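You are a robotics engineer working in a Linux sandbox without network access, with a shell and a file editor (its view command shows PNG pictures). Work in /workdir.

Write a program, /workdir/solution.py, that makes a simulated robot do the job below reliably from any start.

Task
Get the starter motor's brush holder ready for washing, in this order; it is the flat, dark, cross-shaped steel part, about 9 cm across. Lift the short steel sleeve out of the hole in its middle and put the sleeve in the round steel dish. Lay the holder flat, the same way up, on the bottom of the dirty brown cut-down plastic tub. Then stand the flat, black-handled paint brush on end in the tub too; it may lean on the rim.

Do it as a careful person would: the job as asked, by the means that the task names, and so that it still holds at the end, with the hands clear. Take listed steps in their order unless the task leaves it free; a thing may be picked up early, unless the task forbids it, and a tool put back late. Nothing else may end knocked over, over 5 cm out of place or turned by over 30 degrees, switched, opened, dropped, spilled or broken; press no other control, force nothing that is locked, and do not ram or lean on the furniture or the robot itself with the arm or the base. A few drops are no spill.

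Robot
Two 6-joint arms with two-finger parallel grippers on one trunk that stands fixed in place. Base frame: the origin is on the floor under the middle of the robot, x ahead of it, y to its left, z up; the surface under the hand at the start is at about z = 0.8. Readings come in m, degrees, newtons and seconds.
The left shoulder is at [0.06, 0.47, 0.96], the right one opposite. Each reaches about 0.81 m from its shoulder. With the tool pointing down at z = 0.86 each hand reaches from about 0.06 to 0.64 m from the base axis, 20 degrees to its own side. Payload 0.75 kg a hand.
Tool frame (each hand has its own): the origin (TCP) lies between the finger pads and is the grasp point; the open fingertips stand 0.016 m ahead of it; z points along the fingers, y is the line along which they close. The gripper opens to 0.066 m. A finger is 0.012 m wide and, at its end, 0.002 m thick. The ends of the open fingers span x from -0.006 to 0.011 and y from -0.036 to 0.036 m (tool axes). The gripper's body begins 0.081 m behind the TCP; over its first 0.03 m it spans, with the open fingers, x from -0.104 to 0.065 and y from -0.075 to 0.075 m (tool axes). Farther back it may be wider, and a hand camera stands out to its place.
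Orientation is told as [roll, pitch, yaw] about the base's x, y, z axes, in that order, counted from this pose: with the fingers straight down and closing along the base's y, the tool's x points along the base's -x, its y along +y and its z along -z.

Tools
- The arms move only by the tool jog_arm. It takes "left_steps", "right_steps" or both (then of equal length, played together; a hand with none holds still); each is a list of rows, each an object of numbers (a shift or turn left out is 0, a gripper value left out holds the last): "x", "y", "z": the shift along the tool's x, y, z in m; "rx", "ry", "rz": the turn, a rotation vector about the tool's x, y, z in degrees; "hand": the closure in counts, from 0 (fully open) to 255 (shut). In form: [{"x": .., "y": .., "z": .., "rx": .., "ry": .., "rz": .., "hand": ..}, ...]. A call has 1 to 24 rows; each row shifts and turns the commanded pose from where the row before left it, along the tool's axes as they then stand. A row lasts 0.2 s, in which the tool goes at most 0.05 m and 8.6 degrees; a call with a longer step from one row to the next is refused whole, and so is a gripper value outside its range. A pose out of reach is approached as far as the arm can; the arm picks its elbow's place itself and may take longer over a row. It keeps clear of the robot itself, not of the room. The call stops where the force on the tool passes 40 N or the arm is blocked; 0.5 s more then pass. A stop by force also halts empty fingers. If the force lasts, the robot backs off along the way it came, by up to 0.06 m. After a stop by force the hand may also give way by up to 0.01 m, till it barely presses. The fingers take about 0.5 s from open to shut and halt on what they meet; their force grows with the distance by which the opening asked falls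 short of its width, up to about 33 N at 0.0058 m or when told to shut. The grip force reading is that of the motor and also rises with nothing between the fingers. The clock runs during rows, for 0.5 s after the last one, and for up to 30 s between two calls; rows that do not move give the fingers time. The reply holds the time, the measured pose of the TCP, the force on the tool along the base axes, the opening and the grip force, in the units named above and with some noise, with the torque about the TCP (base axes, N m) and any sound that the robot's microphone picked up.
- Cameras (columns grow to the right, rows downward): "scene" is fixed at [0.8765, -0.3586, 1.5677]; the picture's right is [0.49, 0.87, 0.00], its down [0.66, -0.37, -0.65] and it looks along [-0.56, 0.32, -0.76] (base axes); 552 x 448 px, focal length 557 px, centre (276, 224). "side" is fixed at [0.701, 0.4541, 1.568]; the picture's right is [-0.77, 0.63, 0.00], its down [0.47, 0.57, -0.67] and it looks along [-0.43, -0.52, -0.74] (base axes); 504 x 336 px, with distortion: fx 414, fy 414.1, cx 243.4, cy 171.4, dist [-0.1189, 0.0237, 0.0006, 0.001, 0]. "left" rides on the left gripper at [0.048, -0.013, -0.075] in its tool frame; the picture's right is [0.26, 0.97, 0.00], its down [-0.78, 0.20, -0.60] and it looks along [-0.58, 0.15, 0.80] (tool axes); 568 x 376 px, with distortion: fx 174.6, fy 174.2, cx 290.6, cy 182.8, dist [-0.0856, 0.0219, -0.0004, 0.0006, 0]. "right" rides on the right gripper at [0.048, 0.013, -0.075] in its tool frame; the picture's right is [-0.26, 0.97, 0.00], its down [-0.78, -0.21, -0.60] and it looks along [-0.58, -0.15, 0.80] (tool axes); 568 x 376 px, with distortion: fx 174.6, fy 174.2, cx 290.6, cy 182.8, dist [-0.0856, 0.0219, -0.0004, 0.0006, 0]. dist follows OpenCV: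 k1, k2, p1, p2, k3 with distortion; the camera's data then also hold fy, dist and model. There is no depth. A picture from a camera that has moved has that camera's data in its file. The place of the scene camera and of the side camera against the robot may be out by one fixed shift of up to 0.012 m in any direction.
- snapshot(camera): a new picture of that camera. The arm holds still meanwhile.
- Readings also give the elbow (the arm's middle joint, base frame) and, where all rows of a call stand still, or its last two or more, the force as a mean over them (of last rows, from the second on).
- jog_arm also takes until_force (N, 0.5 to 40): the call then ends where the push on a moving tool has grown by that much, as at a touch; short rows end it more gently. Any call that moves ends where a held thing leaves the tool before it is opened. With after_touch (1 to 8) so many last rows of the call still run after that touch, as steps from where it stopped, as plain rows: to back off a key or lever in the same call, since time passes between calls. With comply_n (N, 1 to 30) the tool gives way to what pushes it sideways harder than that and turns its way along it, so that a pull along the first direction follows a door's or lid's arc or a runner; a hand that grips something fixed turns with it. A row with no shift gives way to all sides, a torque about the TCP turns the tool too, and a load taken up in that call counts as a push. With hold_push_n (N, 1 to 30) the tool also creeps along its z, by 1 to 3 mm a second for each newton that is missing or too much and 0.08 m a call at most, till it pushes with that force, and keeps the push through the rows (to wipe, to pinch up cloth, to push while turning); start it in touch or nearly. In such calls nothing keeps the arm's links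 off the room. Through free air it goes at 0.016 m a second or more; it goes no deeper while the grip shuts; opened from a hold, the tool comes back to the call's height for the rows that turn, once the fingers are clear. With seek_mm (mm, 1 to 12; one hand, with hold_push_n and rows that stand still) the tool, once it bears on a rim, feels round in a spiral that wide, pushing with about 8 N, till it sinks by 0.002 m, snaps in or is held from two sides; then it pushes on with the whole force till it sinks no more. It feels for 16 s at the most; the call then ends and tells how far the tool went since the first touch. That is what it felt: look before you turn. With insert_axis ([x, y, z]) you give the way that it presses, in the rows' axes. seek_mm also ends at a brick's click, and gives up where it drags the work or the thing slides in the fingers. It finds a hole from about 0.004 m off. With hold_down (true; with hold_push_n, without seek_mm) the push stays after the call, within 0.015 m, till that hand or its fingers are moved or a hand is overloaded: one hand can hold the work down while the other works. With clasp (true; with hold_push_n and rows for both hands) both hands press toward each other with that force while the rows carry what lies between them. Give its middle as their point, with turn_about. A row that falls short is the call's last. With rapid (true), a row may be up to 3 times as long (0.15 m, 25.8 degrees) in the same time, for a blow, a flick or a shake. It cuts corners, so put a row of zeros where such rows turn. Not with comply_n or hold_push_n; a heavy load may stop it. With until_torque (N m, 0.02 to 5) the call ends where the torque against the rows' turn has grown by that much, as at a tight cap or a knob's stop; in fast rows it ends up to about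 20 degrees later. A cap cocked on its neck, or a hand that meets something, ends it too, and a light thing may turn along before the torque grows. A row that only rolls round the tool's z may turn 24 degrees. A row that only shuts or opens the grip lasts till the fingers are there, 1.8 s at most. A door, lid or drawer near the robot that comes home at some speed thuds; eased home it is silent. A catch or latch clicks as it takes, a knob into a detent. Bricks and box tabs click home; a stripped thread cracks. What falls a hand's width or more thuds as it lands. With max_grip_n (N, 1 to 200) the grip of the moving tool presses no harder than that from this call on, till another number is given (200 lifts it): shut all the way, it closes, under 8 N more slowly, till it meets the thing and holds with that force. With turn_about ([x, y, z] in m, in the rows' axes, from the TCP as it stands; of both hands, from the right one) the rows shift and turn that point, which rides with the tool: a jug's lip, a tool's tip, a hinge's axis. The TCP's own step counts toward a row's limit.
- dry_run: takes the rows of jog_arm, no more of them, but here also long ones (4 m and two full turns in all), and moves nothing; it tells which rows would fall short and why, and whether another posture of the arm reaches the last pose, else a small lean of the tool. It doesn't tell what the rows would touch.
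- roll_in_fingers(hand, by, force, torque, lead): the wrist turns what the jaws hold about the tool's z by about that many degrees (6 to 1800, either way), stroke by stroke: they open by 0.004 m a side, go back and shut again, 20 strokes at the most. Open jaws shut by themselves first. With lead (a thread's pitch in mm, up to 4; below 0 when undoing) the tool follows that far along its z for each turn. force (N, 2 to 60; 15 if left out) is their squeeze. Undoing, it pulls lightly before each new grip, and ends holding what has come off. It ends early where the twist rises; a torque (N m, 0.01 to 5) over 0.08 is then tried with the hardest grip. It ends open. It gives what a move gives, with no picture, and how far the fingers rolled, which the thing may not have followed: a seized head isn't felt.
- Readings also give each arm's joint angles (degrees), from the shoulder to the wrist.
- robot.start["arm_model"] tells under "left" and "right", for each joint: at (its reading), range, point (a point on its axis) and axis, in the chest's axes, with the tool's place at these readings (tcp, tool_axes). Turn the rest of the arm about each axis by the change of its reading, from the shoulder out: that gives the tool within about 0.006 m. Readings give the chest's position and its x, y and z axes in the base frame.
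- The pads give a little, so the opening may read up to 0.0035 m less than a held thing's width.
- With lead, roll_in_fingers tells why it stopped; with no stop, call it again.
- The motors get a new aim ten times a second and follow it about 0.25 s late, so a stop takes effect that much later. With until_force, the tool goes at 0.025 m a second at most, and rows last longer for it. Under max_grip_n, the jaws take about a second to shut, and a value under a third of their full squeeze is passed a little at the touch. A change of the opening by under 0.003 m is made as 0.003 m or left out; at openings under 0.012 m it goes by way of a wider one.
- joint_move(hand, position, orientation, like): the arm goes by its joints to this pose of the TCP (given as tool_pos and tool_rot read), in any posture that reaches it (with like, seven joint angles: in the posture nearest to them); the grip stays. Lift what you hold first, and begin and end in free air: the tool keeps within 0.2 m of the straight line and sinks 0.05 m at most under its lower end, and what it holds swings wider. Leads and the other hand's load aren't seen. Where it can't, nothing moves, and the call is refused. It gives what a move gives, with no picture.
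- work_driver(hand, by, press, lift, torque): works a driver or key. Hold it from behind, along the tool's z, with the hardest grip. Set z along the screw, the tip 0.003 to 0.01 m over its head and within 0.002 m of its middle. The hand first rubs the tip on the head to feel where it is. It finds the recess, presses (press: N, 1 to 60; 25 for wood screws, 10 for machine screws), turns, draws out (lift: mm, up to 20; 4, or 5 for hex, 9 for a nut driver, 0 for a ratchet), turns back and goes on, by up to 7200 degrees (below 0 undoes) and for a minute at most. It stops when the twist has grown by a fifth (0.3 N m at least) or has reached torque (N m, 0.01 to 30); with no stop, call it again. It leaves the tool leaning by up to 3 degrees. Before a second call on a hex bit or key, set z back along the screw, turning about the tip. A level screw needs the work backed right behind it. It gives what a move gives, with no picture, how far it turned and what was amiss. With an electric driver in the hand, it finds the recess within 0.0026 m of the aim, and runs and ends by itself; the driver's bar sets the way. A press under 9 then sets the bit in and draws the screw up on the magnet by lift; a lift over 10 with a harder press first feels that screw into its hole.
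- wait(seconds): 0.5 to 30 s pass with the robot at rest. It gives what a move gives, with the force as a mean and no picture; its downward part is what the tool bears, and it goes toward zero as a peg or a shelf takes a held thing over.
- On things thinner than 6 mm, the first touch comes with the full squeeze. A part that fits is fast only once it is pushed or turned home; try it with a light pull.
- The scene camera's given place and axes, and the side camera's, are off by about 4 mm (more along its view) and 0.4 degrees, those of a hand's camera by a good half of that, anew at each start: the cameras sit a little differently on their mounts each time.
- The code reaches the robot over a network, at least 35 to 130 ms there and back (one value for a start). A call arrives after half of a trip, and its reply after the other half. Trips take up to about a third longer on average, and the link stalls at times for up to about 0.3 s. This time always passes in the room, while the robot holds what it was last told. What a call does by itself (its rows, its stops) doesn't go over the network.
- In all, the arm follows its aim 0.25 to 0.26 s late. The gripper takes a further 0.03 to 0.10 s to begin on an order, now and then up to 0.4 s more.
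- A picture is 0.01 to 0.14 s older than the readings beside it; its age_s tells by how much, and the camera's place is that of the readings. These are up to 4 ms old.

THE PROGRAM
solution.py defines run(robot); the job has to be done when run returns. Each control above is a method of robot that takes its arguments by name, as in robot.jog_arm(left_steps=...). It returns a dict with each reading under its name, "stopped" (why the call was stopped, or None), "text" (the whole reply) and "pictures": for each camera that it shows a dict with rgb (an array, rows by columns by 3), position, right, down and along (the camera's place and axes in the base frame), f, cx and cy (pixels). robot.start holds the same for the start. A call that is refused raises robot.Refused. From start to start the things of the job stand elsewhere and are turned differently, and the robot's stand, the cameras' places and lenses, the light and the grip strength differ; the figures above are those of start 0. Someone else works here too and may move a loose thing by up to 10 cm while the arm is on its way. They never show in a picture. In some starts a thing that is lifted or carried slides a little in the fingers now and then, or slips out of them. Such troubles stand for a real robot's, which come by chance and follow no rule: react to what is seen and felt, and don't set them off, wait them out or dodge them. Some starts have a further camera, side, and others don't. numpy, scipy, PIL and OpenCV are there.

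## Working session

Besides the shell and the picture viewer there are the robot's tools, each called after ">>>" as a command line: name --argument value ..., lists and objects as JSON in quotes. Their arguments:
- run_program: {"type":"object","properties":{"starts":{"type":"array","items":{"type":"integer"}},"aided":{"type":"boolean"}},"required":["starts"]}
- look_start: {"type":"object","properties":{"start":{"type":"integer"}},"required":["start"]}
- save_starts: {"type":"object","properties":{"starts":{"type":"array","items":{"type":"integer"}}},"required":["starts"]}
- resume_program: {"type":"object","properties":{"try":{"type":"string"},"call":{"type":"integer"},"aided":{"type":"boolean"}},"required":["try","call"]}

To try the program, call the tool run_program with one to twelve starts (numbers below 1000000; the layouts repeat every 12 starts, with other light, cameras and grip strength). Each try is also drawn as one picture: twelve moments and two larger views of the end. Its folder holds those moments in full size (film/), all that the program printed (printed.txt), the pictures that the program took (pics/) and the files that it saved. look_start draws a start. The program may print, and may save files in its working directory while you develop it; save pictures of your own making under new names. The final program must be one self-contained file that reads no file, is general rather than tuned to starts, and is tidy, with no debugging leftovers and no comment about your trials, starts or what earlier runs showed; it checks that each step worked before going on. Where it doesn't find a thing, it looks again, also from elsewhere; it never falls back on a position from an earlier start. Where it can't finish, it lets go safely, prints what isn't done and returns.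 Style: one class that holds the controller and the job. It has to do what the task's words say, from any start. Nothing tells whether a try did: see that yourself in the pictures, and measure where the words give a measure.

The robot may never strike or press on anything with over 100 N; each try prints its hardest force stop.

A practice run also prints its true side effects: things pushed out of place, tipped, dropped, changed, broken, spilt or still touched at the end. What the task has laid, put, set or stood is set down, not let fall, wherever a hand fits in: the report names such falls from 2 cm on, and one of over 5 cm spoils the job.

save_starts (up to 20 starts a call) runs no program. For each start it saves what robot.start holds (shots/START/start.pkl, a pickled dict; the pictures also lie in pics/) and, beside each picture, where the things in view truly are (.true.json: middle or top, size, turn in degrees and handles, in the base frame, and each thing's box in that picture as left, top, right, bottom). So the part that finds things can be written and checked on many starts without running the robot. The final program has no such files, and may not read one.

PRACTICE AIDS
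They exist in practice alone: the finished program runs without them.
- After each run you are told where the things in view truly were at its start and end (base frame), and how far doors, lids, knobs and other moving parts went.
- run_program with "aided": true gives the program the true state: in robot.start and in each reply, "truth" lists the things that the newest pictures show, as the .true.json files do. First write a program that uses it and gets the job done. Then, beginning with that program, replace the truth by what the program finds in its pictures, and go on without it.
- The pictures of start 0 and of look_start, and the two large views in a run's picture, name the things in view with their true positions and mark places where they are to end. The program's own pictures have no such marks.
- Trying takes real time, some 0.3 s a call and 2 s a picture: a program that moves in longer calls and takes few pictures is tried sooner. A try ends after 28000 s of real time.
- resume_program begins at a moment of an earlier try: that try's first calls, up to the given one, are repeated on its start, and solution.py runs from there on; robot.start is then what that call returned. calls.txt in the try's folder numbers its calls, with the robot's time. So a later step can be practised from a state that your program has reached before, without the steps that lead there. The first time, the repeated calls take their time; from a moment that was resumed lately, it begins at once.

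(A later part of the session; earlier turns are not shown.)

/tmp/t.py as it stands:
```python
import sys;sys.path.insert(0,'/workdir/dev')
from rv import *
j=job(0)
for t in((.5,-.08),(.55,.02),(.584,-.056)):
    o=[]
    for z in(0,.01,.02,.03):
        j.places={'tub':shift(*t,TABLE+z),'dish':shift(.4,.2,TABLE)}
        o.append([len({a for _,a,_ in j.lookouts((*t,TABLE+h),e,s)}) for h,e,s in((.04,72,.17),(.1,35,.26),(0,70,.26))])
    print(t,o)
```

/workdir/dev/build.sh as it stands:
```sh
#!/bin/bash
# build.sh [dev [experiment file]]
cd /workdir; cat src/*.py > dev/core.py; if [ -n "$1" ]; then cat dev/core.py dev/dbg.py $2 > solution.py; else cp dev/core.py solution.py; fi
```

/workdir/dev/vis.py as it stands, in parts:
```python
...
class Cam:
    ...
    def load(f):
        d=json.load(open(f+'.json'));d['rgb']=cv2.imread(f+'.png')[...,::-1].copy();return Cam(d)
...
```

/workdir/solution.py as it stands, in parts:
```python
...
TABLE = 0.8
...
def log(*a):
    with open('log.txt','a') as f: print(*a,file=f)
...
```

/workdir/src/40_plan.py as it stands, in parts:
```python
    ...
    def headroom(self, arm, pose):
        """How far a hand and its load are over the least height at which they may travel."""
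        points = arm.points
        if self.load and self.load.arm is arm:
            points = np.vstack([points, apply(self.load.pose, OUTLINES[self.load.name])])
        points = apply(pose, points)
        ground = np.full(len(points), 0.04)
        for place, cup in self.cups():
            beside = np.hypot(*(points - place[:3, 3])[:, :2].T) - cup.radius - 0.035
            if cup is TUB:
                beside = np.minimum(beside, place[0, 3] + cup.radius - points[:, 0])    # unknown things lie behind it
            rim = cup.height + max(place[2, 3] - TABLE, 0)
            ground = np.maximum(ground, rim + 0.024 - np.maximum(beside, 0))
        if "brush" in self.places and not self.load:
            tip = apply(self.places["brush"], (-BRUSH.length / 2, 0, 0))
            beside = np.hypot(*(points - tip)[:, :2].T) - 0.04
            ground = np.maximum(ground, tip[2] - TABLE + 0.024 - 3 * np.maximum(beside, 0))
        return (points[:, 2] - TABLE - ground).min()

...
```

```bash
cd /workdir; python - <<'E'
def sub(f,a,b):
    s=open(f).read();assert s.count(a)==1,(f,a,s.count(a));open(f,'w').write(s.replace(a,b))
f='src/40_plan.py'
sub(f,'''        points = arm.points
        if self.load and self.load.arm is arm:
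''','''        points, laden = arm.points, self.load and self.load.arm is arm
        if laden:
''')
sub(f,'''            rim = cup.height + max(place[2, 3] - TABLE, 0)
''','''            rim = cup.height + (max(place[2, 3] - TABLE, 0) if laden else 0)
''')
E
dev/build.sh; python /tmp/t.py; awk 'length>120' solution.py; python -m pyflakes solution.py 2>&1 | head; diff /tmp/sol_v046.py solution.py; wc -l solution.py
```

```text
(0.5, -0.08) [[10, 9, 9], [10, 9, 9], [10, 9, 9], [10, 9, 9]]
(0.55, 0.02) [[6, 7, 7], [6, 7, 7], [6, 7, 7], [6, 7, 7]]
(0.584, -0.056) [[3, 7, 7], [3, 7, 7], [3, 7, 7], [3, 7, 7]]
python3.13: No module named pyflakes
31a32
> SLIDE = 7                               # the turn of the brush in the fingers that calls for a new plan
135c136
< # The end of the bristles, seen from the brush.
---
> # The end of the bristles and the place where the handle is gripped, seen from the brush.
136a138
> GRIP = shift(-0.04, 0, 0.006)
569,570c571,572
<         points = arm.points
<         if self.load and self.load.arm is arm:
---
>         points, laden = arm.points, self.load and self.load.arm is arm
>         if laden:
578c580,581
<             ground = np.maximum(ground, cup.height + 0.024 - np.maximum(beside, 0))
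---
>             rim = cup.height + (max(place[2, 3] - TABLE, 0) if laden else 0)
>             ground = np.maximum(ground, rim + 0.024 - np.maximum(beside, 0))
618,620c621,625
<         """Each arm and grasp, with how much harder it makes the placing than the best of them."""
<         options = [(arm, grasp, self.best_way(arm, step, grasp)[0])
<                    for arm in self.arms.values() for grasp in step.grasps()]
---
>         """Each arm and grasp, the present one too, with how much harder it makes the placing than the best of them."""
>         choices = list(product(self.arms.values(), step.grasps()))
>         if self.load:
>             choices.append((self.load.arm, self.load.grasp))
>         options = [(arm, grasp, self.best_way(arm, step, grasp)[0]) for arm, grasp in choices]
737c742
<         heights = (-0.016, -0.008, 0, 0.008, 0.016) if name == "tub" else (-0.006, 0, 0.006)
---
>         heights = np.linspace(-0.032, 0.032, 9) if name == "tub" else (-0.006, 0, 0.006)
742a748,764
>     def check_seat(self, view):
>         """Measure how the brush sits in the fingers; it is a setback if it has swung about the grip."""
>         load, edges, fits = self.load, placed(np.linalg.inv(GRIP), self.shapes["brush"]), []
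>         taken = view.hand @ np.linalg.inv(load.first_grasp.pose) @ GRIP
>         for droop in range(-6, 55, 6):
>             for score, start in self.search(view, edges, taken @ turn("y", droop), (-0.01, 0.01, -0.003, 0.003),
>                                             (-3, 0, 3), 0.001, keep=1, cover=0.6):
>                 pose, share = self.refine(view, edges, start, [0.004, 0.002, 0.002, 2, 5, 3], cover=0.6)
>                 fits.append((score + share, pose))
>         quality, grip = max(fits, key=lambda fit: fit[0], default=(0, None))
>         slide = between(view.hand @ load.pose @ GRIP, grip)[4] if quality > 0.8 else 0
>         if abs(slide) > SLIDE:
>             load.pose = np.linalg.inv(view.hand) @ grip @ np.linalg.inv(GRIP)
>             changes = dict(pose=np.linalg.inv(load.pose), tilt=load.grasp.tilt + slide)
>             load.grasp = SimpleNamespace(**{**vars(load.grasp), **changes})
>             raise Setback("the brush has slid in the fingers")
> 
745,746c767,770
<         guess = self.places[name]
<         if not self.sight(self.look(arm.name), name):
---
>         guess, view = self.places[name], self.look(arm.name)
>         if self.load and self.load.name == "brush":
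>             self.check_seat(view)
>         if not self.sight(view, name):
807c831
<         self.load = SimpleNamespace(name=name, arm=arm, grasp=grasp, pose=np.linalg.inv(grasp.pose))
---
>         self.load = SimpleNamespace(name=name, arm=arm, grasp=grasp, first_grasp=grasp, pose=np.linalg.inv(grasp.pose))
866c890
<         arm, grasp, name = self.load.arm, self.load.grasp, self.load.name
---
>         arm, grasp, name = self.load.arm, self.load.first_grasp, self.load.name
877,879c901,908
<         spot = min(options, key=lambda option: option[0])[1]
<         self.carry(spot @ shift(z=0.06) @ stance)
<         self.carry(spot @ shift(z=-0.004) @ stance, 0.004, touching=True)
---
>         down = min(options, key=lambda option: option[0])[1] @ shift(z=-0.004) @ stance
>         # A brush that droops in the fingers comes down on its foot first, and the bench turns it back.
>         droop = (down @ FOOT - down @ grasp.pose @ self.load.pose @ FOOT)[:3, 3]
>         stages = [shift(*droop) @ down, down] if droop[2] > 0.005 else [down]
>         self.bring(arm, shift(z=0.064) @ stages[0] @ grasp.pose)
>         self.load.grasp, self.load.pose = grasp, np.linalg.inv(grasp.pose)
>         for stage in stages:
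>             self.carry(stage, 0.004, touching=True)
963c992
<         return [SimpleNamespace(pose=shift(-0.04, 0, 0.006) @ pointing(tilt, roll), sides=[0],
---
>         return [SimpleNamespace(pose=GRIP @ pointing(tilt, roll), sides=[0],
981,982c1010,1011
<         The camera has to be on the bristles' side to see the tub."""
<         if not grasp.roll or grasp.tilt < 15:
---
>         To see the tub, the camera has to be on the bristles' side, and the fingers have to slant toward them."""
>         if not grasp.roll or grasp.tilt < 20:
984,986c1013,1015
<         dip = grasp.tilt - 43
<         poses = [standing(*stage) for stage in ((0.022, 0.1, dip), (0.022, 0.03, dip), (0.046, 0.024, -5),
<                                                 (0.045, 0, -5), (0.016, 0, -5), (0.01, 0, 10))]
---
>         dip = min(grasp.tilt - 43, 5)
>         poses = [standing(*stage) for stage in ((0.025, 0.1, dip), (0.025, 0.03, dip), (0.046, 0.024, -5),
>                                                 (0.045, 0, -5), (0.016, 0, -5), (0.011, 0, 4))]
1006c1035
<         arm, grip = self.load.arm, self.load.grasp.pose
---
>         arm = self.load.arm
1008c1037
<         for _ in range(5):
---
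>         for leeway in (0.006, 0.006, 0.004, 0, 0, 0):       # steering it sideways for longer would drag the tub
1012,1013c1041,1042
<             lack = GRIP_OUT - np.hypot(*between(tub, brush @ shift(y=aside) @ grip)[:2])
<             if abs(lack) < 0.002 and abs(aside) < 0.005:
---
>             lack = GRIP_OUT - np.hypot(*between(tub, brush @ shift(y=aside) @ GRIP)[:2])
>             if abs(lack) < 0.002 and (abs(aside) < 0.005 or not leeway):
1015,1016c1044,1045
<             tilt = turn("y", np.clip(np.degrees(lack / apart(FOOT, grip)), -5, 5))
<             pose = pose @ shift(y=np.clip(aside, -0.008, 0.008)) @ FOOT @ tilt @ np.linalg.inv(FOOT)
---
>             tilt = turn("y", np.clip(np.degrees(lack / apart(FOOT, GRIP)), -5, 5))
>             pose = pose @ shift(y=np.clip(aside, -leeway, leeway)) @ FOOT @ tilt @ np.linalg.inv(FOOT)
1029,1030c1058,1061
<         for pose, height in ((by_wall, 0.004), (by_holder, 0.002), (by_holder, -0.002)):
<             self.carry(tub @ shift(z=height) @ pose, 0.003, touching=True)
---
>         self.carry(tub @ shift(z=0.004) @ by_wall, 0.003, touching=True)
>         tub = shift(*(self.tub_around(self.hand(arm) @ self.load.pose) - tub)[:2, 3]) @ tub
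>         for height in (0.002, -0.002):
>             self.carry(tub @ shift(z=height) @ by_holder, 0.003, touching=True)
1075,1076c1106
<         if not any(other is arm and np.allclose(choice.pose, grasp.pose) and onward < DETOUR
<                    for other, choice, onward in prospects):
---
>         if not any(other is arm and choice is grasp and onward < DETOUR for other, choice, onward in prospects):
1154 solution.py
```

```bash
cd /workdir; cp solution.py /tmp/sol_v051.py; python -c "import ast;ast.parse(open('solution.py').read())"; grep -c "log(" solution.py
```

```text
0
```

>>> run_program --starts '[172,173,174,175,176,177,178,179,180,181,182,183]'

```text
start 172: the program ran to its end; ended at 479 s after 216 calls; force stops 0; side effects: none; picture: runs/051_start172/film.png
truly, at the start (base frame, m): keeper sleeve middle [0.41, 0.0, 0.809], turned -90.0 degrees; dish top [0.383, 0.245, 0.814], turned 50.0 degrees; brush holder middle [0.41, 0.0, 0.806], turned -90.0 degrees; wash tub top [0.55, 0.02, 0.804], turned -90.0 degrees; paint brush middle [0.496, -0.145, 0.806], turned -24.0 degrees; cut-down tub middle [0.55, 0.02, 0.837], turned -90.0 degrees; steel parts dish middle [0.383, 0.245, 0.821], turned 50.0 degrees
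truly, at the end (base frame, m): keeper sleeve middle [0.383, 0.242, 0.823], turned -58.0 degrees; dish top [0.383, 0.245, 0.814], turned 50.0 degrees; brush holder middle [0.561, 0.017, 0.81], turned -118.0 degrees; wash tub top [0.547, 0.017, 0.804], turned -88.0 degrees; paint brush middle [0.529, -0.018, 0.871], turned 49.0 degrees; cut-down tub middle [0.547, 0.017, 0.837], turned -88.0 degrees; steel parts dish middle [0.383, 0.245, 0.821], turned 50.0 degrees
truly, parts that move: centre plate turns from 0 (shut) to 360 (open) degrees: 0 at the start, 0 to 0 on the way, 0 at the end; shift fork turns from 0 (shut) to 22 (open) degrees: -0 at the start, -0 to -0 on the way, -0 at the end; drive pinion slides from 0 (shut) to 15 (open) mm: -0 at the start, -0 to -0 on the way, -0 at the end; tester switch turns from -18 (shut) to 18 (open) degrees: -17.9 at the start, -17.9 to -17.9 on the way, -17.9 at the end; spring coil slides from 0 (shut) to 5 (open) mm: 0 at the start, 0 to 0 on the way, 0 at the end; spray trigger turns from 0 (shut) to 16 (open) degrees: -0 at the start, -0 to -0 on the way, -0 at the end
Setback: the brush has slid in the fingers.
Setback: the brush was not seen in its place.
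Setback: the fingers missed the brush.
Setback: the brush is not where it was.
Setback: the fingers missed the brush.
Setback: the brush is not where it was.
Setback: the brush was not found.
Setback: the brush was not found.
Not done: the brush is not in its place in the tub.

start 173: the program ran to its end; ended at 166 s after 86 calls; force stops 0; side effects: none; picture: runs/051_start173/film.png
truly, at the start (base frame, m): keeper sleeve middle [0.36, -0.1, 0.809], turned -90.0 degrees; dish top [0.352, 0.123, 0.814], turned -78.0 degrees; brush holder middle [0.36, -0.1, 0.806], turned -90.0 degrees; wash tub top [0.5, -0.08, 0.804], turned -90.0 degrees; paint brush middle [0.441, -0.352, 0.806], turned 62.0 degrees; cut-down tub middle [0.5, -0.08, 0.837], turned -90.0 degrees; steel parts dish middle [0.352, 0.123, 0.821], turned -78.0 degrees; scrap of emery cloth middle [0.612, -0.265, 0.806], its own corners [[0.596, -0.222, 0.805], [0.592, -0.307, 0.807], [0.629, -0.308, 0.806], [0.632, -0.224, 0.807]], 94% lying open; taped carton middle [0.655, -0.037, 0.818], turned -89.0 degrees
truly, at the end (base frame, m): keeper sleeve middle [0.353, 0.121, 0.823], turned -78.0 degrees; dish top [0.352, 0.123, 0.814], turned -78.0 degrees; brush holder middle [0.512, -0.061, 0.81], turned -70.0 degrees; wash tub top [0.503, -0.072, 0.804], turned -89.0 degrees; paint brush middle [0.481, -0.118, 0.899], turned 62.0 degrees; cut-down tub middle [0.503, -0.072, 0.837], turned -89.0 degrees; steel parts dish middle [0.352, 0.123, 0.821], turned -78.0 degrees; tester switch middle [0.618, 0.432, 0.824], turned to -17.9 degrees (shut -18.0, open 18.0); carbon brush middle [0.628, -0.358, 0.811], turned -80.0 degrees; scrap of emery cloth middle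 [0.612, -0.265, 0.806], its own corners [[0.596, -0.222, 0.805], [0.592, -0.307, 0.807], [0.629, -0.308, 0.806], [0.632, -0.224, 0.807]], 94% lying open; carbon brush middle [0.64, -0.322, 0.811], turned 10.0 degrees
truly, parts that move: centre plate turns from 0 (shut) to 360 (open) degrees: 0 at the start, 0 to 0 on the way, 0 at the end; shift fork turns from 0 (shut) to 22 (open) degrees: -0 at the start, -0 to -0 on the way, -0 at the end; drive pinion slides from 0 (shut) to 15 (open) mm: -0 at the start, -0 to -0 on the way, -0 at the end; tester switch turns from -18 (shut) to 18 (open) degrees: -17.9 at the start, -17.9 to -17.9 on the way, -17.9 at the end; spring coil slides from 0 (shut) to 5 (open) mm: 0 at the start, 0 to 0 on the way, 0 at the end; spray trigger turns from 0 (shut) to 16 (open) degrees: -0 at the start, -0 to -0 on the way, -0 at the end

start 174: the program ran to its end; ended at 193 s after 99 calls; force stops 0; side effects: none; picture: runs/051_start174/film.png
truly, at the start (base frame, m): keeper sleeve middle [0.36, -0.05, 0.809], turned -90.0 degrees; dish top [0.34, 0.155, 0.814], turned 54.0 degrees; brush holder middle [0.36, -0.05, 0.806], turned -90.0 degrees; paint brush middle [0.361, -0.272, 0.806], turned 32.0 degrees; cut-down tub middle [0.5, -0.03, 0.837], turned -90.0 degrees; steel parts dish middle [0.34, 0.155, 0.821], turned 54.0 degrees; scrap of emery cloth middle [0.612, -0.215, 0.806], its own corners [[0.596, -0.172, 0.805], [0.592, -0.257, 0.807], [0.629, -0.258, 0.806], [0.632, -0.174, 0.807]], 94% lying open; starter armature middle [0.691, -0.11, 0.834], turned -131.0 degrees; carbon brush middle [0.64, -0.272, 0.811], turned 10.0 degrees; carbon brush middle [0.628, -0.308, 0.811], turned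 -80.0 degrees; solenoid plunger middle [0.672, -0.205, 0.813], turned -80.0 degrees; taped carton middle [0.655, 0.013, 0.818], turned -89.0 degrees; shift fork middle [0.717, -0.088, 0.868], turned to -0.0 degrees (shut 0.0, open 22.0)
truly, at the end (base frame, m): keeper sleeve middle [0.338, 0.154, 0.823], turned -81.0 degrees; dish top [0.34, 0.155, 0.814], turned 54.0 degrees; brush holder middle [0.51, 0.006, 0.81], turned -60.0 degrees; paint brush middle [0.493, -0.054, 0.9], turned 79.0 degrees; cut-down tub middle [0.502, -0.005, 0.837], turned -88.0 degrees; steel parts dish middle [0.34, 0.155, 0.821], turned 54.0 degrees; tester switch middle [0.618, 0.482, 0.824], turned to -17.9 degrees (shut -18.0, open 18.0); carbon brush middle [0.628, -0.308, 0.811], turned -80.0 degrees; scrap of emery cloth middle [0.612, -0.215, 0.806], its own corners [[0.596, -0.172, 0.805], [0.592, -0.257, 0.807], [0.629, -0.258, 0.806], [0.632, -0.174, 0.807]], 94% lying open; carbon brush middle [0.64, -0.272, 0.811], turned 10.0 degrees
truly, parts that move: shift fork turns from 0 (shut) to 22 (open) degrees: -0 at the start, -0 to -0 on the way, -0 at the end; centre plate turns from 0 (shut) to 360 (open) degrees: 0 at the start, 0 to 0 on the way, 0 at the end; drive pinion slides from 0 (shut) to 15 (open) mm: -0 at the start, -0 to -0 on the way, -0 at the end; spring coil slides from 0 (shut) to 5 (open) mm: 0 at the start, 0 to 0 on the way, 0 at the end; tester switch turns from -18 (shut) to 18 (open) degrees: -17.9 at the start, -17.9 to -17.9 on the way, -17.9 at the end
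Setback: the brush has to be taken in another grasp.

start 175: the program ran to its end; ended at 150 s after 82 calls; force stops 0; side effects: none; picture: runs/051_start175/film.png
truly, at the start (base frame, m): keeper sleeve middle [0.36, -0.1, 0.809], turned -90.0 degrees; dish top [0.393, 0.114, 0.814], turned 24.0 degrees; brush holder middle [0.36, -0.1, 0.806], turned -90.0 degrees; wash tub top [0.5, -0.08, 0.804], turned -90.0 degrees; paint brush middle [0.372, -0.276, 0.806], turned -81.0 degrees; cut-down tub middle [0.5, -0.08, 0.837], turned -90.0 degrees; steel parts dish middle [0.393, 0.114, 0.821], turned 24.0 degrees; scrap of emery cloth middle [0.612, -0.265, 0.806], its own corners [[0.596, -0.222, 0.805], [0.592, -0.307, 0.807], [0.629, -0.308, 0.806], [0.632, -0.224, 0.807]], 94% lying open
truly, at the end (base frame, m): keeper sleeve middle [0.396, 0.115, 0.823], turned -73.0 degrees; dish top [0.393, 0.114, 0.814], turned 24.0 degrees; brush holder middle [0.512, -0.061, 0.81], turned -75.0 degrees; wash tub top [0.503, -0.07, 0.804], turned -88.0 degrees; paint brush middle [0.48, -0.117, 0.9], turned 65.0 degrees; cut-down tub middle [0.503, -0.07, 0.837], turned -88.0 degrees; steel parts dish middle [0.393, 0.114, 0.821], turned 24.0 degrees; carbon brush middle [0.628, -0.358, 0.811], turned -80.0 degrees; scrap of emery cloth middle [0.612, -0.265, 0.806], its own corners [[0.596, -0.222, 0.805], [0.592, -0.307, 0.807], [0.629, -0.308, 0.806], [0.632, -0.224, 0.807]], 94% lying open; carbon brush middle [0.64, -0.322, 0.811], turned 10.0 degrees
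truly, parts that move: centre plate turns from 0 (shut) to 360 (open) degrees: 0 at the start, 0 to 0 on the way, 0 at the end; shift fork turns from 0 (shut) to 22 (open) degrees: -0 at the start, -0 to -0 on the way, -0 at the end; drive pinion slides from 0 (shut) to 15 (open) mm: -0 at the start, -0 to -0 on the way, -0 at the end; spring coil slides from 0 (shut) to 5 (open) mm: 0 at the start, 0 to 0 on the way, 0 at the end; tester switch turns from -18 (shut) to 18 (open) degrees: -17.9 at the start, -17.9 to -17.9 on the way, -17.9 at the end

start 176: the program ran to its end; ended at 288 s after 141 calls; force stops 0; side effects: none; picture: runs/051_start176/film.png
truly, at the start (base frame, m): keeper sleeve middle [0.46, 0.0, 0.809], turned -90.0 degrees; dish top [0.525, 0.21, 0.814], turned -122.0 degrees; brush holder middle [0.46, 0.0, 0.806], turned -90.0 degrees; wash tub top [0.584, -0.056, 0.804], turned -9.0 degrees; paint brush middle [0.469, -0.268, 0.806], turned -174.0 degrees; cut-down tub middle [0.584, -0.056, 0.837], turned -9.0 degrees; steel parts dish middle [0.525, 0.21, 0.821], turned -122.0 degrees
truly, at the end (base frame, m): keeper sleeve middle [0.525, 0.209, 0.823], turned -57.0 degrees; dish top [0.525, 0.21, 0.814], turned -122.0 degrees; brush holder middle [0.613, -0.039, 0.81], turned -131.0 degrees; wash tub top [0.604, -0.048, 0.804], turned -1.0 degrees; paint brush middle [0.558, -0.055, 0.902], turned 10.0 degrees; cut-down tub middle [0.604, -0.048, 0.837], turned -1.0 degrees; steel parts dish middle [0.525, 0.21, 0.821], turned -122.0 degrees
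truly, parts that move: centre plate turns from 0 (shut) to 360 (open) degrees: 0 at the start, 0 to 0 on the way, 0 at the end; shift fork turns from 0 (shut) to 22 (open) degrees: -0 at the start, -0 to -0 on the way, -0 at the end; drive pinion slides from 0 (shut) to 15 (open) mm: -0 at the start, -0 to -0 on the way, -0 at the end; tester switch turns from -18 (shut) to 18 (open) degrees: -17.9 at the start, -17.9 to -17.9 on the way, -17.9 at the end; spring coil slides from 0 (shut) to 5 (open) mm: 0 at the start, 0 to 0 on the way, 0 at the end
Setback: the holder has been moved.
Setback: the holder has been moved.
Setback: the holder has to be taken in another grasp.
Setback: the holder has to be taken in another grasp.
Setback: the brush has to be taken in another grasp.

start 177: the program ran to its end; ended at 181 s after 102 calls; force stops 0; side effects: none; picture: runs/051_start177/film.png
truly, at the start (base frame, m): keeper sleeve middle [0.41, -0.05, 0.809], turned -90.0 degrees; dish top [0.517, 0.22, 0.814], turned -38.0 degrees; brush holder middle [0.41, -0.05, 0.806], turned -90.0 degrees; paint brush middle [0.432, -0.306, 0.806], turned -42.0 degrees; cut-down tub middle [0.55, -0.03, 0.837], turned -90.0 degrees; steel parts dish middle [0.517, 0.22, 0.821], turned -38.0 degrees
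truly, at the end (base frame, m): keeper sleeve middle [0.516, 0.218, 0.823], turned -60.0 degrees; dish top [0.517, 0.22, 0.814], turned -38.0 degrees; brush holder middle [0.55, -0.014, 0.81], turned -61.0 degrees; paint brush middle [0.528, -0.074, 0.9], turned 82.0 degrees; cut-down tub middle [0.546, -0.027, 0.837], turned -93.0 degrees; steel parts dish middle [0.517, 0.22, 0.821], turned -38.0 degrees
truly, parts that move: centre plate turns from 0 (shut) to 360 (open) degrees: 0 at the start, 0 to 0 on the way, 0 at the end; shift fork turns from 0 (shut) to 22 (open) degrees: -0 at the start, -0 to -0 on the way, -0 at the end; drive pinion slides from 0 (shut) to 15 (open) mm: -0 at the start, -0 to -0 on the way, -0 at the end; tester switch turns from -18 (shut) to 18 (open) degrees: -17.9 at the start, -17.9 to -17.9 on the way, -17.9 at the end; growler switch turns from -18 (shut) to 18 (open) degrees: -17.9 at the start, -17.9 to -17.9 on the way, -17.9 at the end; spring coil slides from 0 (shut) to 5 (open) mm: 0 at the start, 0 to 0 on the way, 0 at the end
Setback: the right arm was stopped: stopped in row 9 (right hand): the held thing left the tool; the commanded pose is now the measured one.
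Setback: the holder slipped out of the fingers.
Setback: the holder is not where it was.

start 178: the program ran to its end; ended at 205 s after 106 calls; force stops 0; side effects: none; picture: runs/051_start178/film.png
truly, at the start (base frame, m): keeper sleeve middle [0.41, -0.05, 0.809], turned -90.0 degrees; dish top [0.448, 0.187, 0.814], turned 129.0 degrees; brush holder middle [0.41, -0.05, 0.806], turned -90.0 degrees; wash tub top [0.518, -0.106, 0.804], turned 1.0 degrees; paint brush middle [0.418, -0.274, 0.806], turned 32.0 degrees; cut-down tub middle [0.518, -0.106, 0.837], turned 1.0 degrees; steel parts dish middle [0.448, 0.187, 0.821], turned 129.0 degrees; scrap of emery cloth middle [0.662, -0.215, 0.806], its own corners [[0.646, -0.172, 0.805], [0.642, -0.257, 0.807], [0.679, -0.258, 0.806], [0.682, -0.174, 0.807]], 94% lying open; carbon brush middle [0.678, -0.308, 0.811], turned -80.0 degrees; carbon brush middle [0.69, -0.272, 0.811], turned 10.0 degrees; starter armature middle [0.741, -0.11, 0.834], turned -131.0 degrees; solenoid plunger middle [0.722, -0.205, 0.813], turned -80.0 degrees
truly, at the end (base frame, m): keeper sleeve middle [0.446, 0.183, 0.823], turned -61.0 degrees; dish top [0.448, 0.187, 0.814], turned 129.0 degrees; brush holder middle [0.535, -0.079, 0.81], turned -71.0 degrees; wash tub top [0.527, -0.09, 0.804], turned 0.0 degrees; paint brush middle [0.507, -0.136, 0.9], turned 73.0 degrees; cut-down tub middle [0.527, -0.09, 0.837], turned 0.0 degrees; steel parts dish middle [0.448, 0.187, 0.821], turned 129.0 degrees
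truly, parts that move: centre plate turns from 0 (shut) to 360 (open) degrees: 0 at the start, 0 to 0 on the way, 0 at the end; shift fork turns from 0 (shut) to 22 (open) degrees: -0 at the start, -0 to -0 on the way, -0 at the end; drive pinion slides from 0 (shut) to 15 (open) mm: -0 at the start, -0 to -0 on the way, -0 at the end; tester switch turns from -18 (shut) to 18 (open) degrees: -17.9 at the start, -17.9 to -17.9 on the way, -17.9 at the end; spring coil slides from 0 (shut) to 5 (open) mm: 0 at the start, 0 to 0 on the way, 0 at the end
Setback: the brush has been moved.
Setback: the brush has to be taken in another grasp.

start 179: the program ran to its end; ended at 166 s after 88 calls; force stops 0; side effects: none; picture: runs/051_start179/film.png
truly, at the start (base frame, m): keeper sleeve middle [0.41, 0.0, 0.809], turned -90.0 degrees; dish top [0.345, 0.269, 0.814], turned 178.0 degrees; brush holder middle [0.41, 0.0, 0.806], turned -90.0 degrees; paint brush middle [0.386, -0.168, 0.806], turned -56.0 degrees; cut-down tub middle [0.55, 0.02, 0.837], turned -90.0 degrees; steel parts dish middle [0.345, 0.269, 0.821], turned 178.0 degrees
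truly, at the end (base frame, m): keeper sleeve middle [0.345, 0.268, 0.823], turned -82.0 degrees; dish top [0.345, 0.269, 0.814], turned 178.0 degrees; brush holder middle [0.565, 0.014, 0.81], turned -120.0 degrees; wash tub top [0.553, 0.018, 0.804], turned -88.0 degrees; paint brush middle [0.508, -0.001, 0.901], turned 18.0 degrees; cut-down tub middle [0.553, 0.018, 0.837], turned -88.0 degrees; steel parts dish middle [0.345, 0.269, 0.821], turned 178.0 degrees
truly, parts that move: centre plate turns from 0 (shut) to 360 (open) degrees: 0 at the start, 0 to 0 on the way, 0 at the end; shift fork turns from 0 (shut) to 22 (open) degrees: -0 at the start, -0 to -0 on the way, -0 at the end; drive pinion slides from 0 (shut) to 15 (open) mm: -0 at the start, -0 to -0 on the way, -0 at the end; tester switch turns from -18 (shut) to 18 (open) degrees: -17.9 at the start, -17.9 to -17.9 on the way, -17.9 at the end; spring coil slides from 0 (shut) to 5 (open) mm: 0 at the start, 0 to 0 on the way, 0 at the end
Setback: the brush has slid in the fingers.

start 180: the program ran to its end; ended at 205 s after 104 calls; force stops 0; side effects: none; picture: runs/051_start180/film.png
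truly, at the start (base frame, m): keeper sleeve middle [0.41, -0.05, 0.809], turned -90.0 degrees; dish top [0.421, 0.183, 0.814], turned -64.0 degrees; brush holder middle [0.41, -0.05, 0.806], turned -90.0 degrees; wash tub top [0.55, -0.03, 0.804], turned -90.0 degrees; paint brush middle [0.438, -0.294, 0.806], turned -6.0 degrees; cut-down tub middle [0.55, -0.03, 0.837], turned -90.0 degrees; steel parts dish middle [0.421, 0.183, 0.821], turned -64.0 degrees; scrap of emery cloth middle [0.662, -0.215, 0.806], its own corners [[0.646, -0.172, 0.805], [0.642, -0.257, 0.807], [0.679, -0.258, 0.806], [0.682, -0.174, 0.807]], 94% lying open; carbon brush middle [0.678, -0.308, 0.811], turned -80.0 degrees; carbon brush middle [0.69, -0.272, 0.811], turned 10.0 degrees; starter armature middle [0.741, -0.11, 0.834], turned -131.0 degrees; solenoid plunger middle [0.722, -0.205, 0.813], turned -80.0 degrees
truly, at the end (base frame, m): keeper sleeve middle [0.421, 0.184, 0.823], turned -60.0 degrees; dish top [0.421, 0.183, 0.814], turned -64.0 degrees; brush holder middle [0.567, -0.023, 0.81], turned -119.0 degrees; wash tub top [0.553, -0.029, 0.804], turned -89.0 degrees; paint brush middle [0.502, -0.042, 0.899], turned 10.0 degrees; cut-down tub middle [0.553, -0.029, 0.837], turned -89.0 degrees; steel parts dish middle [0.421, 0.183, 0.821], turned -64.0 degrees
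truly, parts that move: centre plate turns from 0 (shut) to 360 (open) degrees: 0 at the start, 0 to 0 on the way, 0 at the end; shift fork turns from 0 (shut) to 22 (open) degrees: -0 at the start, -0 to -0 on the way, -0 at the end; drive pinion slides from 0 (shut) to 15 (open) mm: -0 at the start, -0 to -0 on the way, -0 at the end; tester switch turns from -18 (shut) to 18 (open) degrees: -17.9 at the start, -17.9 to -17.9 on the way, -17.9 at the end; spring coil slides from 0 (shut) to 5 (open) mm: 0 at the start, 0 to 0 on the way, 0 at the end; spray trigger turns from 0 (shut) to 16 (open) degrees: -0 at the start, -0 to -0 on the way, -0 at the end
Setback: the holder has been moved.
Setback: the brush has slid in the fingers.
Setback: the brush has slid in the fingers.
Setback: the brush has slid in the fingers.

start 181: the program ran to its end; ended at 161 s after 81 calls; force stops 0; side effects: none; picture: runs/051_start181/film.png
truly, at the start (base frame, m): keeper sleeve middle [0.41, -0.1, 0.809], turned -90.0 degrees; dish top [0.46, 0.146, 0.814], turned -27.0 degrees; brush holder middle [0.41, -0.1, 0.806], turned -90.0 degrees; wash tub top [0.532, -0.088, 0.804], turned -91.0 degrees; paint brush middle [0.525, -0.328, 0.806], turned 136.0 degrees; cut-down tub middle [0.532, -0.088, 0.837], turned -91.0 degrees; steel parts dish middle [0.46, 0.146, 0.821], turned -27.0 degrees; scrap of emery cloth middle [0.662, -0.265, 0.806], its own corners [[0.646, -0.222, 0.805], [0.642, -0.307, 0.807], [0.679, -0.308, 0.806], [0.682, -0.224, 0.807]], 94% lying open; carbon brush middle [0.678, -0.358, 0.811], turned -80.0 degrees; carbon brush middle [0.69, -0.322, 0.811], turned 10.0 degrees; solenoid plunger middle [0.722, -0.255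, 0.813], turned -80.0 degrees; starter armature middle [0.741, -0.16, 0.834], turned -131.0 degrees; shift fork middle [0.767, -0.138, 0.868], turned to -0.0 degrees (shut 0.0, open 22.0); centre plate middle [0.757, -0.141, 0.839], turned to 0.0 degrees (shut 0.0, open 360.0); rubber ring middle [0.772, -0.233, 0.806], turned -90.0 degrees; shaft cap middle [0.784, -0.27, 0.811], turned -90.0 degrees
truly, at the end (base frame, m): keeper sleeve middle [0.461, 0.143, 0.823], turned -80.0 degrees; dish top [0.46, 0.146, 0.814], turned -27.0 degrees; brush holder middle [0.548, -0.07, 0.81], turned -69.0 degrees; wash tub top [0.538, -0.08, 0.804], turned -91.0 degrees; paint brush middle [0.519, -0.127, 0.9], turned 63.0 degrees; cut-down tub middle [0.538, -0.08, 0.837], turned -91.0 degrees; steel parts dish middle [0.46, 0.146, 0.821], turned -27.0 degrees; tester switch middle [0.668, 0.432, 0.824], turned to -17.9 degrees (shut -18.0, open 18.0)
truly, parts that move: shift fork turns from 0 (shut) to 22 (open) degrees: -0 at the start, -0 to -0 on the way, -0 at the end; centre plate turns from 0 (shut) to 360 (open) degrees: 0 at the start, 0 to 0 on the way, 0 at the end; drive pinion slides from 0 (shut) to 15 (open) mm: -0 at the start, -0 to -0 on the way, -0 at the end; tester switch turns from -18 (shut) to 18 (open) degrees: -17.9 at the start, -17.9 to -17.9 on the way, -17.9 at the end; spring coil slides from 0 (shut) to 5 (open) mm: 0 at the start, 0 to 0 on the way, 0 at the end

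start 182: the program ran to its end; ended at 153 s after 82 calls; force stops 0; side effects: none; picture: runs/051_start182/film.png
truly, at the start (base frame, m): keeper sleeve middle [0.36, -0.1, 0.809], turned -90.0 degrees; dish top [0.332, 0.104, 0.814], turned -26.0 degrees; brush holder middle [0.36, -0.1, 0.806], turned -90.0 degrees; wash tub top [0.5, -0.08, 0.804], turned -90.0 degrees; paint brush middle [0.349, -0.359, 0.806], turned 153.0 degrees; cut-down tub middle [0.5, -0.08, 0.837], turned -90.0 degrees; steel parts dish middle [0.332, 0.104, 0.821], turned -26.0 degrees; scrap of emery cloth middle [0.612, -0.265, 0.806], its own corners [[0.596, -0.222, 0.805], [0.592, -0.307, 0.807], [0.629, -0.308, 0.806], [0.632, -0.224, 0.807]], 94% lying open; carbon brush middle [0.628, -0.358, 0.811], turned -80.0 degrees; carbon brush middle [0.64, -0.322, 0.811], turned 10.0 degrees; starter armature middle [0.691, -0.16, 0.834], turned -131.0 degrees; solenoid plunger middle [0.672, -0.255, 0.813], turned -80.0 degrees; taped carton middle [0.655, -0.037, 0.818], turned -89.0 degrees; shift fork middle [0.717, -0.138, 0.868], turned to -0.0 degrees (shut 0.0, open 22.0)
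truly, at the end (base frame, m): keeper sleeve middle [0.335, 0.103, 0.823], turned -30.0 degrees; dish top [0.332, 0.104, 0.814], turned -26.0 degrees; brush holder middle [0.516, -0.091, 0.81], turned -73.0 degrees; wash tub top [0.503, -0.084, 0.804], turned -91.0 degrees; paint brush middle [0.456, -0.067, 0.9], turned -24.0 degrees; cut-down tub middle [0.503, -0.084, 0.837], turned -91.0 degrees; steel parts dish middle [0.332, 0.104, 0.821], turned -26.0 degrees; carbon brush middle [0.628, -0.358, 0.811], turned -80.0 degrees; scrap of emery cloth middle [0.612, -0.265, 0.806], its own corners [[0.596, -0.222, 0.805], [0.592, -0.307, 0.807], [0.629, -0.308, 0.806], [0.632, -0.224, 0.807]], 94% lying open; carbon brush middle [0.64, -0.322, 0.811], turned 10.0 degrees
truly, parts that move: shift fork turns from 0 (shut) to 22 (open) degrees: -0 at the start, -0 to -0 on the way, -0 at the end; centre plate turns from 0 (shut) to 360 (open) degrees: 0 at the start, 0 to 0 on the way, 0 at the end; drive pinion slides from 0 (shut) to 15 (open) mm: -0 at the start, -0 to -0 on the way, -0 at the end; tester switch turns from -18 (shut) to 18 (open) degrees: -17.9 at the start, -17.9 to -17.9 on the way, -17.9 at the end; spray trigger turns from 0 (shut) to 16 (open) degrees: -0 at the start, -0 to -0 on the way, -0 at the end

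start 183: the program ran to its end; ended at 155 s after 83 calls; force stops 0; side effects: none; picture: runs/051_start183/film.png
truly, at the start (base frame, m): keeper sleeve middle [0.36, -0.05, 0.809], turned -90.0 degrees; dish top [0.436, 0.213, 0.814], turned 16.0 degrees; brush holder middle [0.36, -0.05, 0.806], turned -90.0 degrees; wash tub top [0.5, -0.03, 0.804], turned -90.0 degrees; paint brush middle [0.313, -0.278, 0.806], turned -156.0 degrees; cut-down tub middle [0.5, -0.03, 0.837], turned -90.0 degrees; steel parts dish middle [0.436, 0.213, 0.821], turned 16.0 degrees; scrap of emery cloth middle [0.612, -0.215, 0.806], its own corners [[0.596, -0.172, 0.805], [0.592, -0.257, 0.807], [0.629, -0.258, 0.806], [0.632, -0.174, 0.807]], 94% lying open; starter armature middle [0.691, -0.11, 0.834], turned -131.0 degrees; carbon brush middle [0.628, -0.308, 0.811], turned -80.0 degrees; solenoid plunger middle [0.672, -0.205, 0.813], turned -80.0 degrees; taped carton middle [0.655, 0.013, 0.818], turned -89.0 degrees; shift fork middle [0.717, -0.089, 0.868], turned to -0.0 degrees (shut 0.0, open 22.0); centre plate middle [0.707, -0.091, 0.839], turned to 0.0 degrees (shut 0.0, open 360.0)
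truly, at the end (base frame, m): keeper sleeve middle [0.437, 0.21, 0.823], turned -58.0 degrees; dish top [0.436, 0.213, 0.814], turned 16.0 degrees; brush holder middle [0.514, -0.03, 0.81], turned -61.0 degrees; wash tub top [0.504, -0.039, 0.804], turned -93.0 degrees; paint brush middle [0.498, -0.089, 0.901], turned 81.0 degrees; cut-down tub middle [0.504, -0.039, 0.837], turned -93.0 degrees; steel parts dish middle [0.436, 0.213, 0.821], turned 16.0 degrees; scrap of emery cloth middle [0.612, -0.215, 0.806], its own corners [[0.596, -0.172, 0.805], [0.592, -0.257, 0.807], [0.629, -0.258, 0.806], [0.632, -0.174, 0.807]], 94% lying open
truly, parts that move: shift fork turns from 0 (shut) to 22 (open) degrees: -0 at the start, -0 to -0 on the way, -0 at the end; centre plate turns from 0 (shut) to 360 (open) degrees: 0 at the start, 0 to 0 on the way, 0 at the end; drive pinion slides from 0 (shut) to 15 (open) mm: -0 at the start, -0 to -0 on the way, -0 at the end; spring coil slides from 0 (shut) to 5 (open) mm: 0 at the start, 0 to 0 on the way, 0 at the end; spray trigger turns from 0 (shut) to 16 (open) degrees: -0 at the start, -0 to -0 on the way, -0 at the end
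```

```bash
cd /workdir && ls runs | tail -15 && ls runs/051_start172 && cat runs/051_start172/printed.txt && cat runs/051_start172/calls.txt | cut -c1-200 | tail -80; cmp solution.py /tmp/sol_v051.py && echo same
```

```text
049_start166
050_start110
050_start112
051_start172
051_start173
051_start174
051_start175
051_start176
051_start177
051_start178
051_start179
051_start180
051_start181
051_start182
051_start183
calls.txt
film
film.png
pics
printed.txt
solution.py
Setback: the brush has slid in the fingers.
Setback: the brush was not seen in its place.
Setback: the fingers missed the brush.
Setback: the brush is not where it was.
Setback: the fingers missed the brush.
Setback: the brush is not where it was.
Setback: the brush was not found.
Setback: the brush was not found.
Not done: the brush is not in its place in the tub.
137 277.4 s jog_arm
138 278.5 s jog_arm
139 280.7 s jog_arm
140 281.8 s jog_arm
141 284.0 s jog_arm
142 285.5 s jog_arm
143 288.7 s jog_arm
144 288.8 s snapshot
145 295.7 s jog_arm
146 295.8 s snapshot
147 303.3 s jog_arm
148 307.2 s jog_arm
149 307.3 s snapshot
150 313.0 s jog_arm
151 318.4 s jog_arm
152 320.5 s jog_arm
153 320.6 s snapshot
154 323.8 s jog_arm
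155 323.8 s snapshot
156 331.0 s jog_arm
157 331.1 s snapshot
158 337.4 s jog_arm
159 341.3 s jog_arm
160 341.4 s snapshot
161 348.4 s jog_arm
162 348.4 s snapshot
163 355.1 s jog_arm
164 355.2 s snapshot
165 355.2 s snapshot
166 355.3 s snapshot
167 355.3 s snapshot
168 364.4 s jog_arm
169 364.5 s snapshot
170 368.3 s jog_arm
171 368.4 s snapshot
172 372.1 s jog_arm
173 372.1 s snapshot
174 376.0 s jog_arm
175 376.0 s snapshot
176 380.5 s jog_arm
177 380.5 s snapshot
178 384.3 s jog_arm
179 384.3 s snapshot
180 390.0 s jog_arm
181 392.5 s jog_arm
182 392.6 s snapshot
183 396.4 s jog_arm
184 396.4 s snapshot
185 401.8 s jog_arm
186 401.9 s snapshot
187 408.9 s jog_arm
188 408.9 s snapshot
189 414.9 s jog_arm
190 419.3 s jog_arm
191 419.3 s snapshot
192 425.6 s jog_arm
193 425.6 s snapshot
194 430.8 s jog_arm
195 430.8 s snapshot
196 430.9 s snapshot
197 430.9 s snapshot
198 431.0 s snapshot
199 441.8 s jog_arm
200 441.9 s snapshot
201 446.0 s jog_arm
202 446.1 s snapshot
203 449.7 s jog_arm
204 449.7 s snapshot
205 453.8 s jog_arm
206 453.8 s snapshot
207 458.5 s jog_arm
208 458.5 s snapshot
209 462.6 s jog_arm
210 462.7 s snapshot
211 468.6 s jog_arm
212 471.2 s jog_arm
213 471.2 s snapshot
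214 474.8 s jog_arm
215 474.8 s snapshot
216 479.2 s jog_arm
same
```

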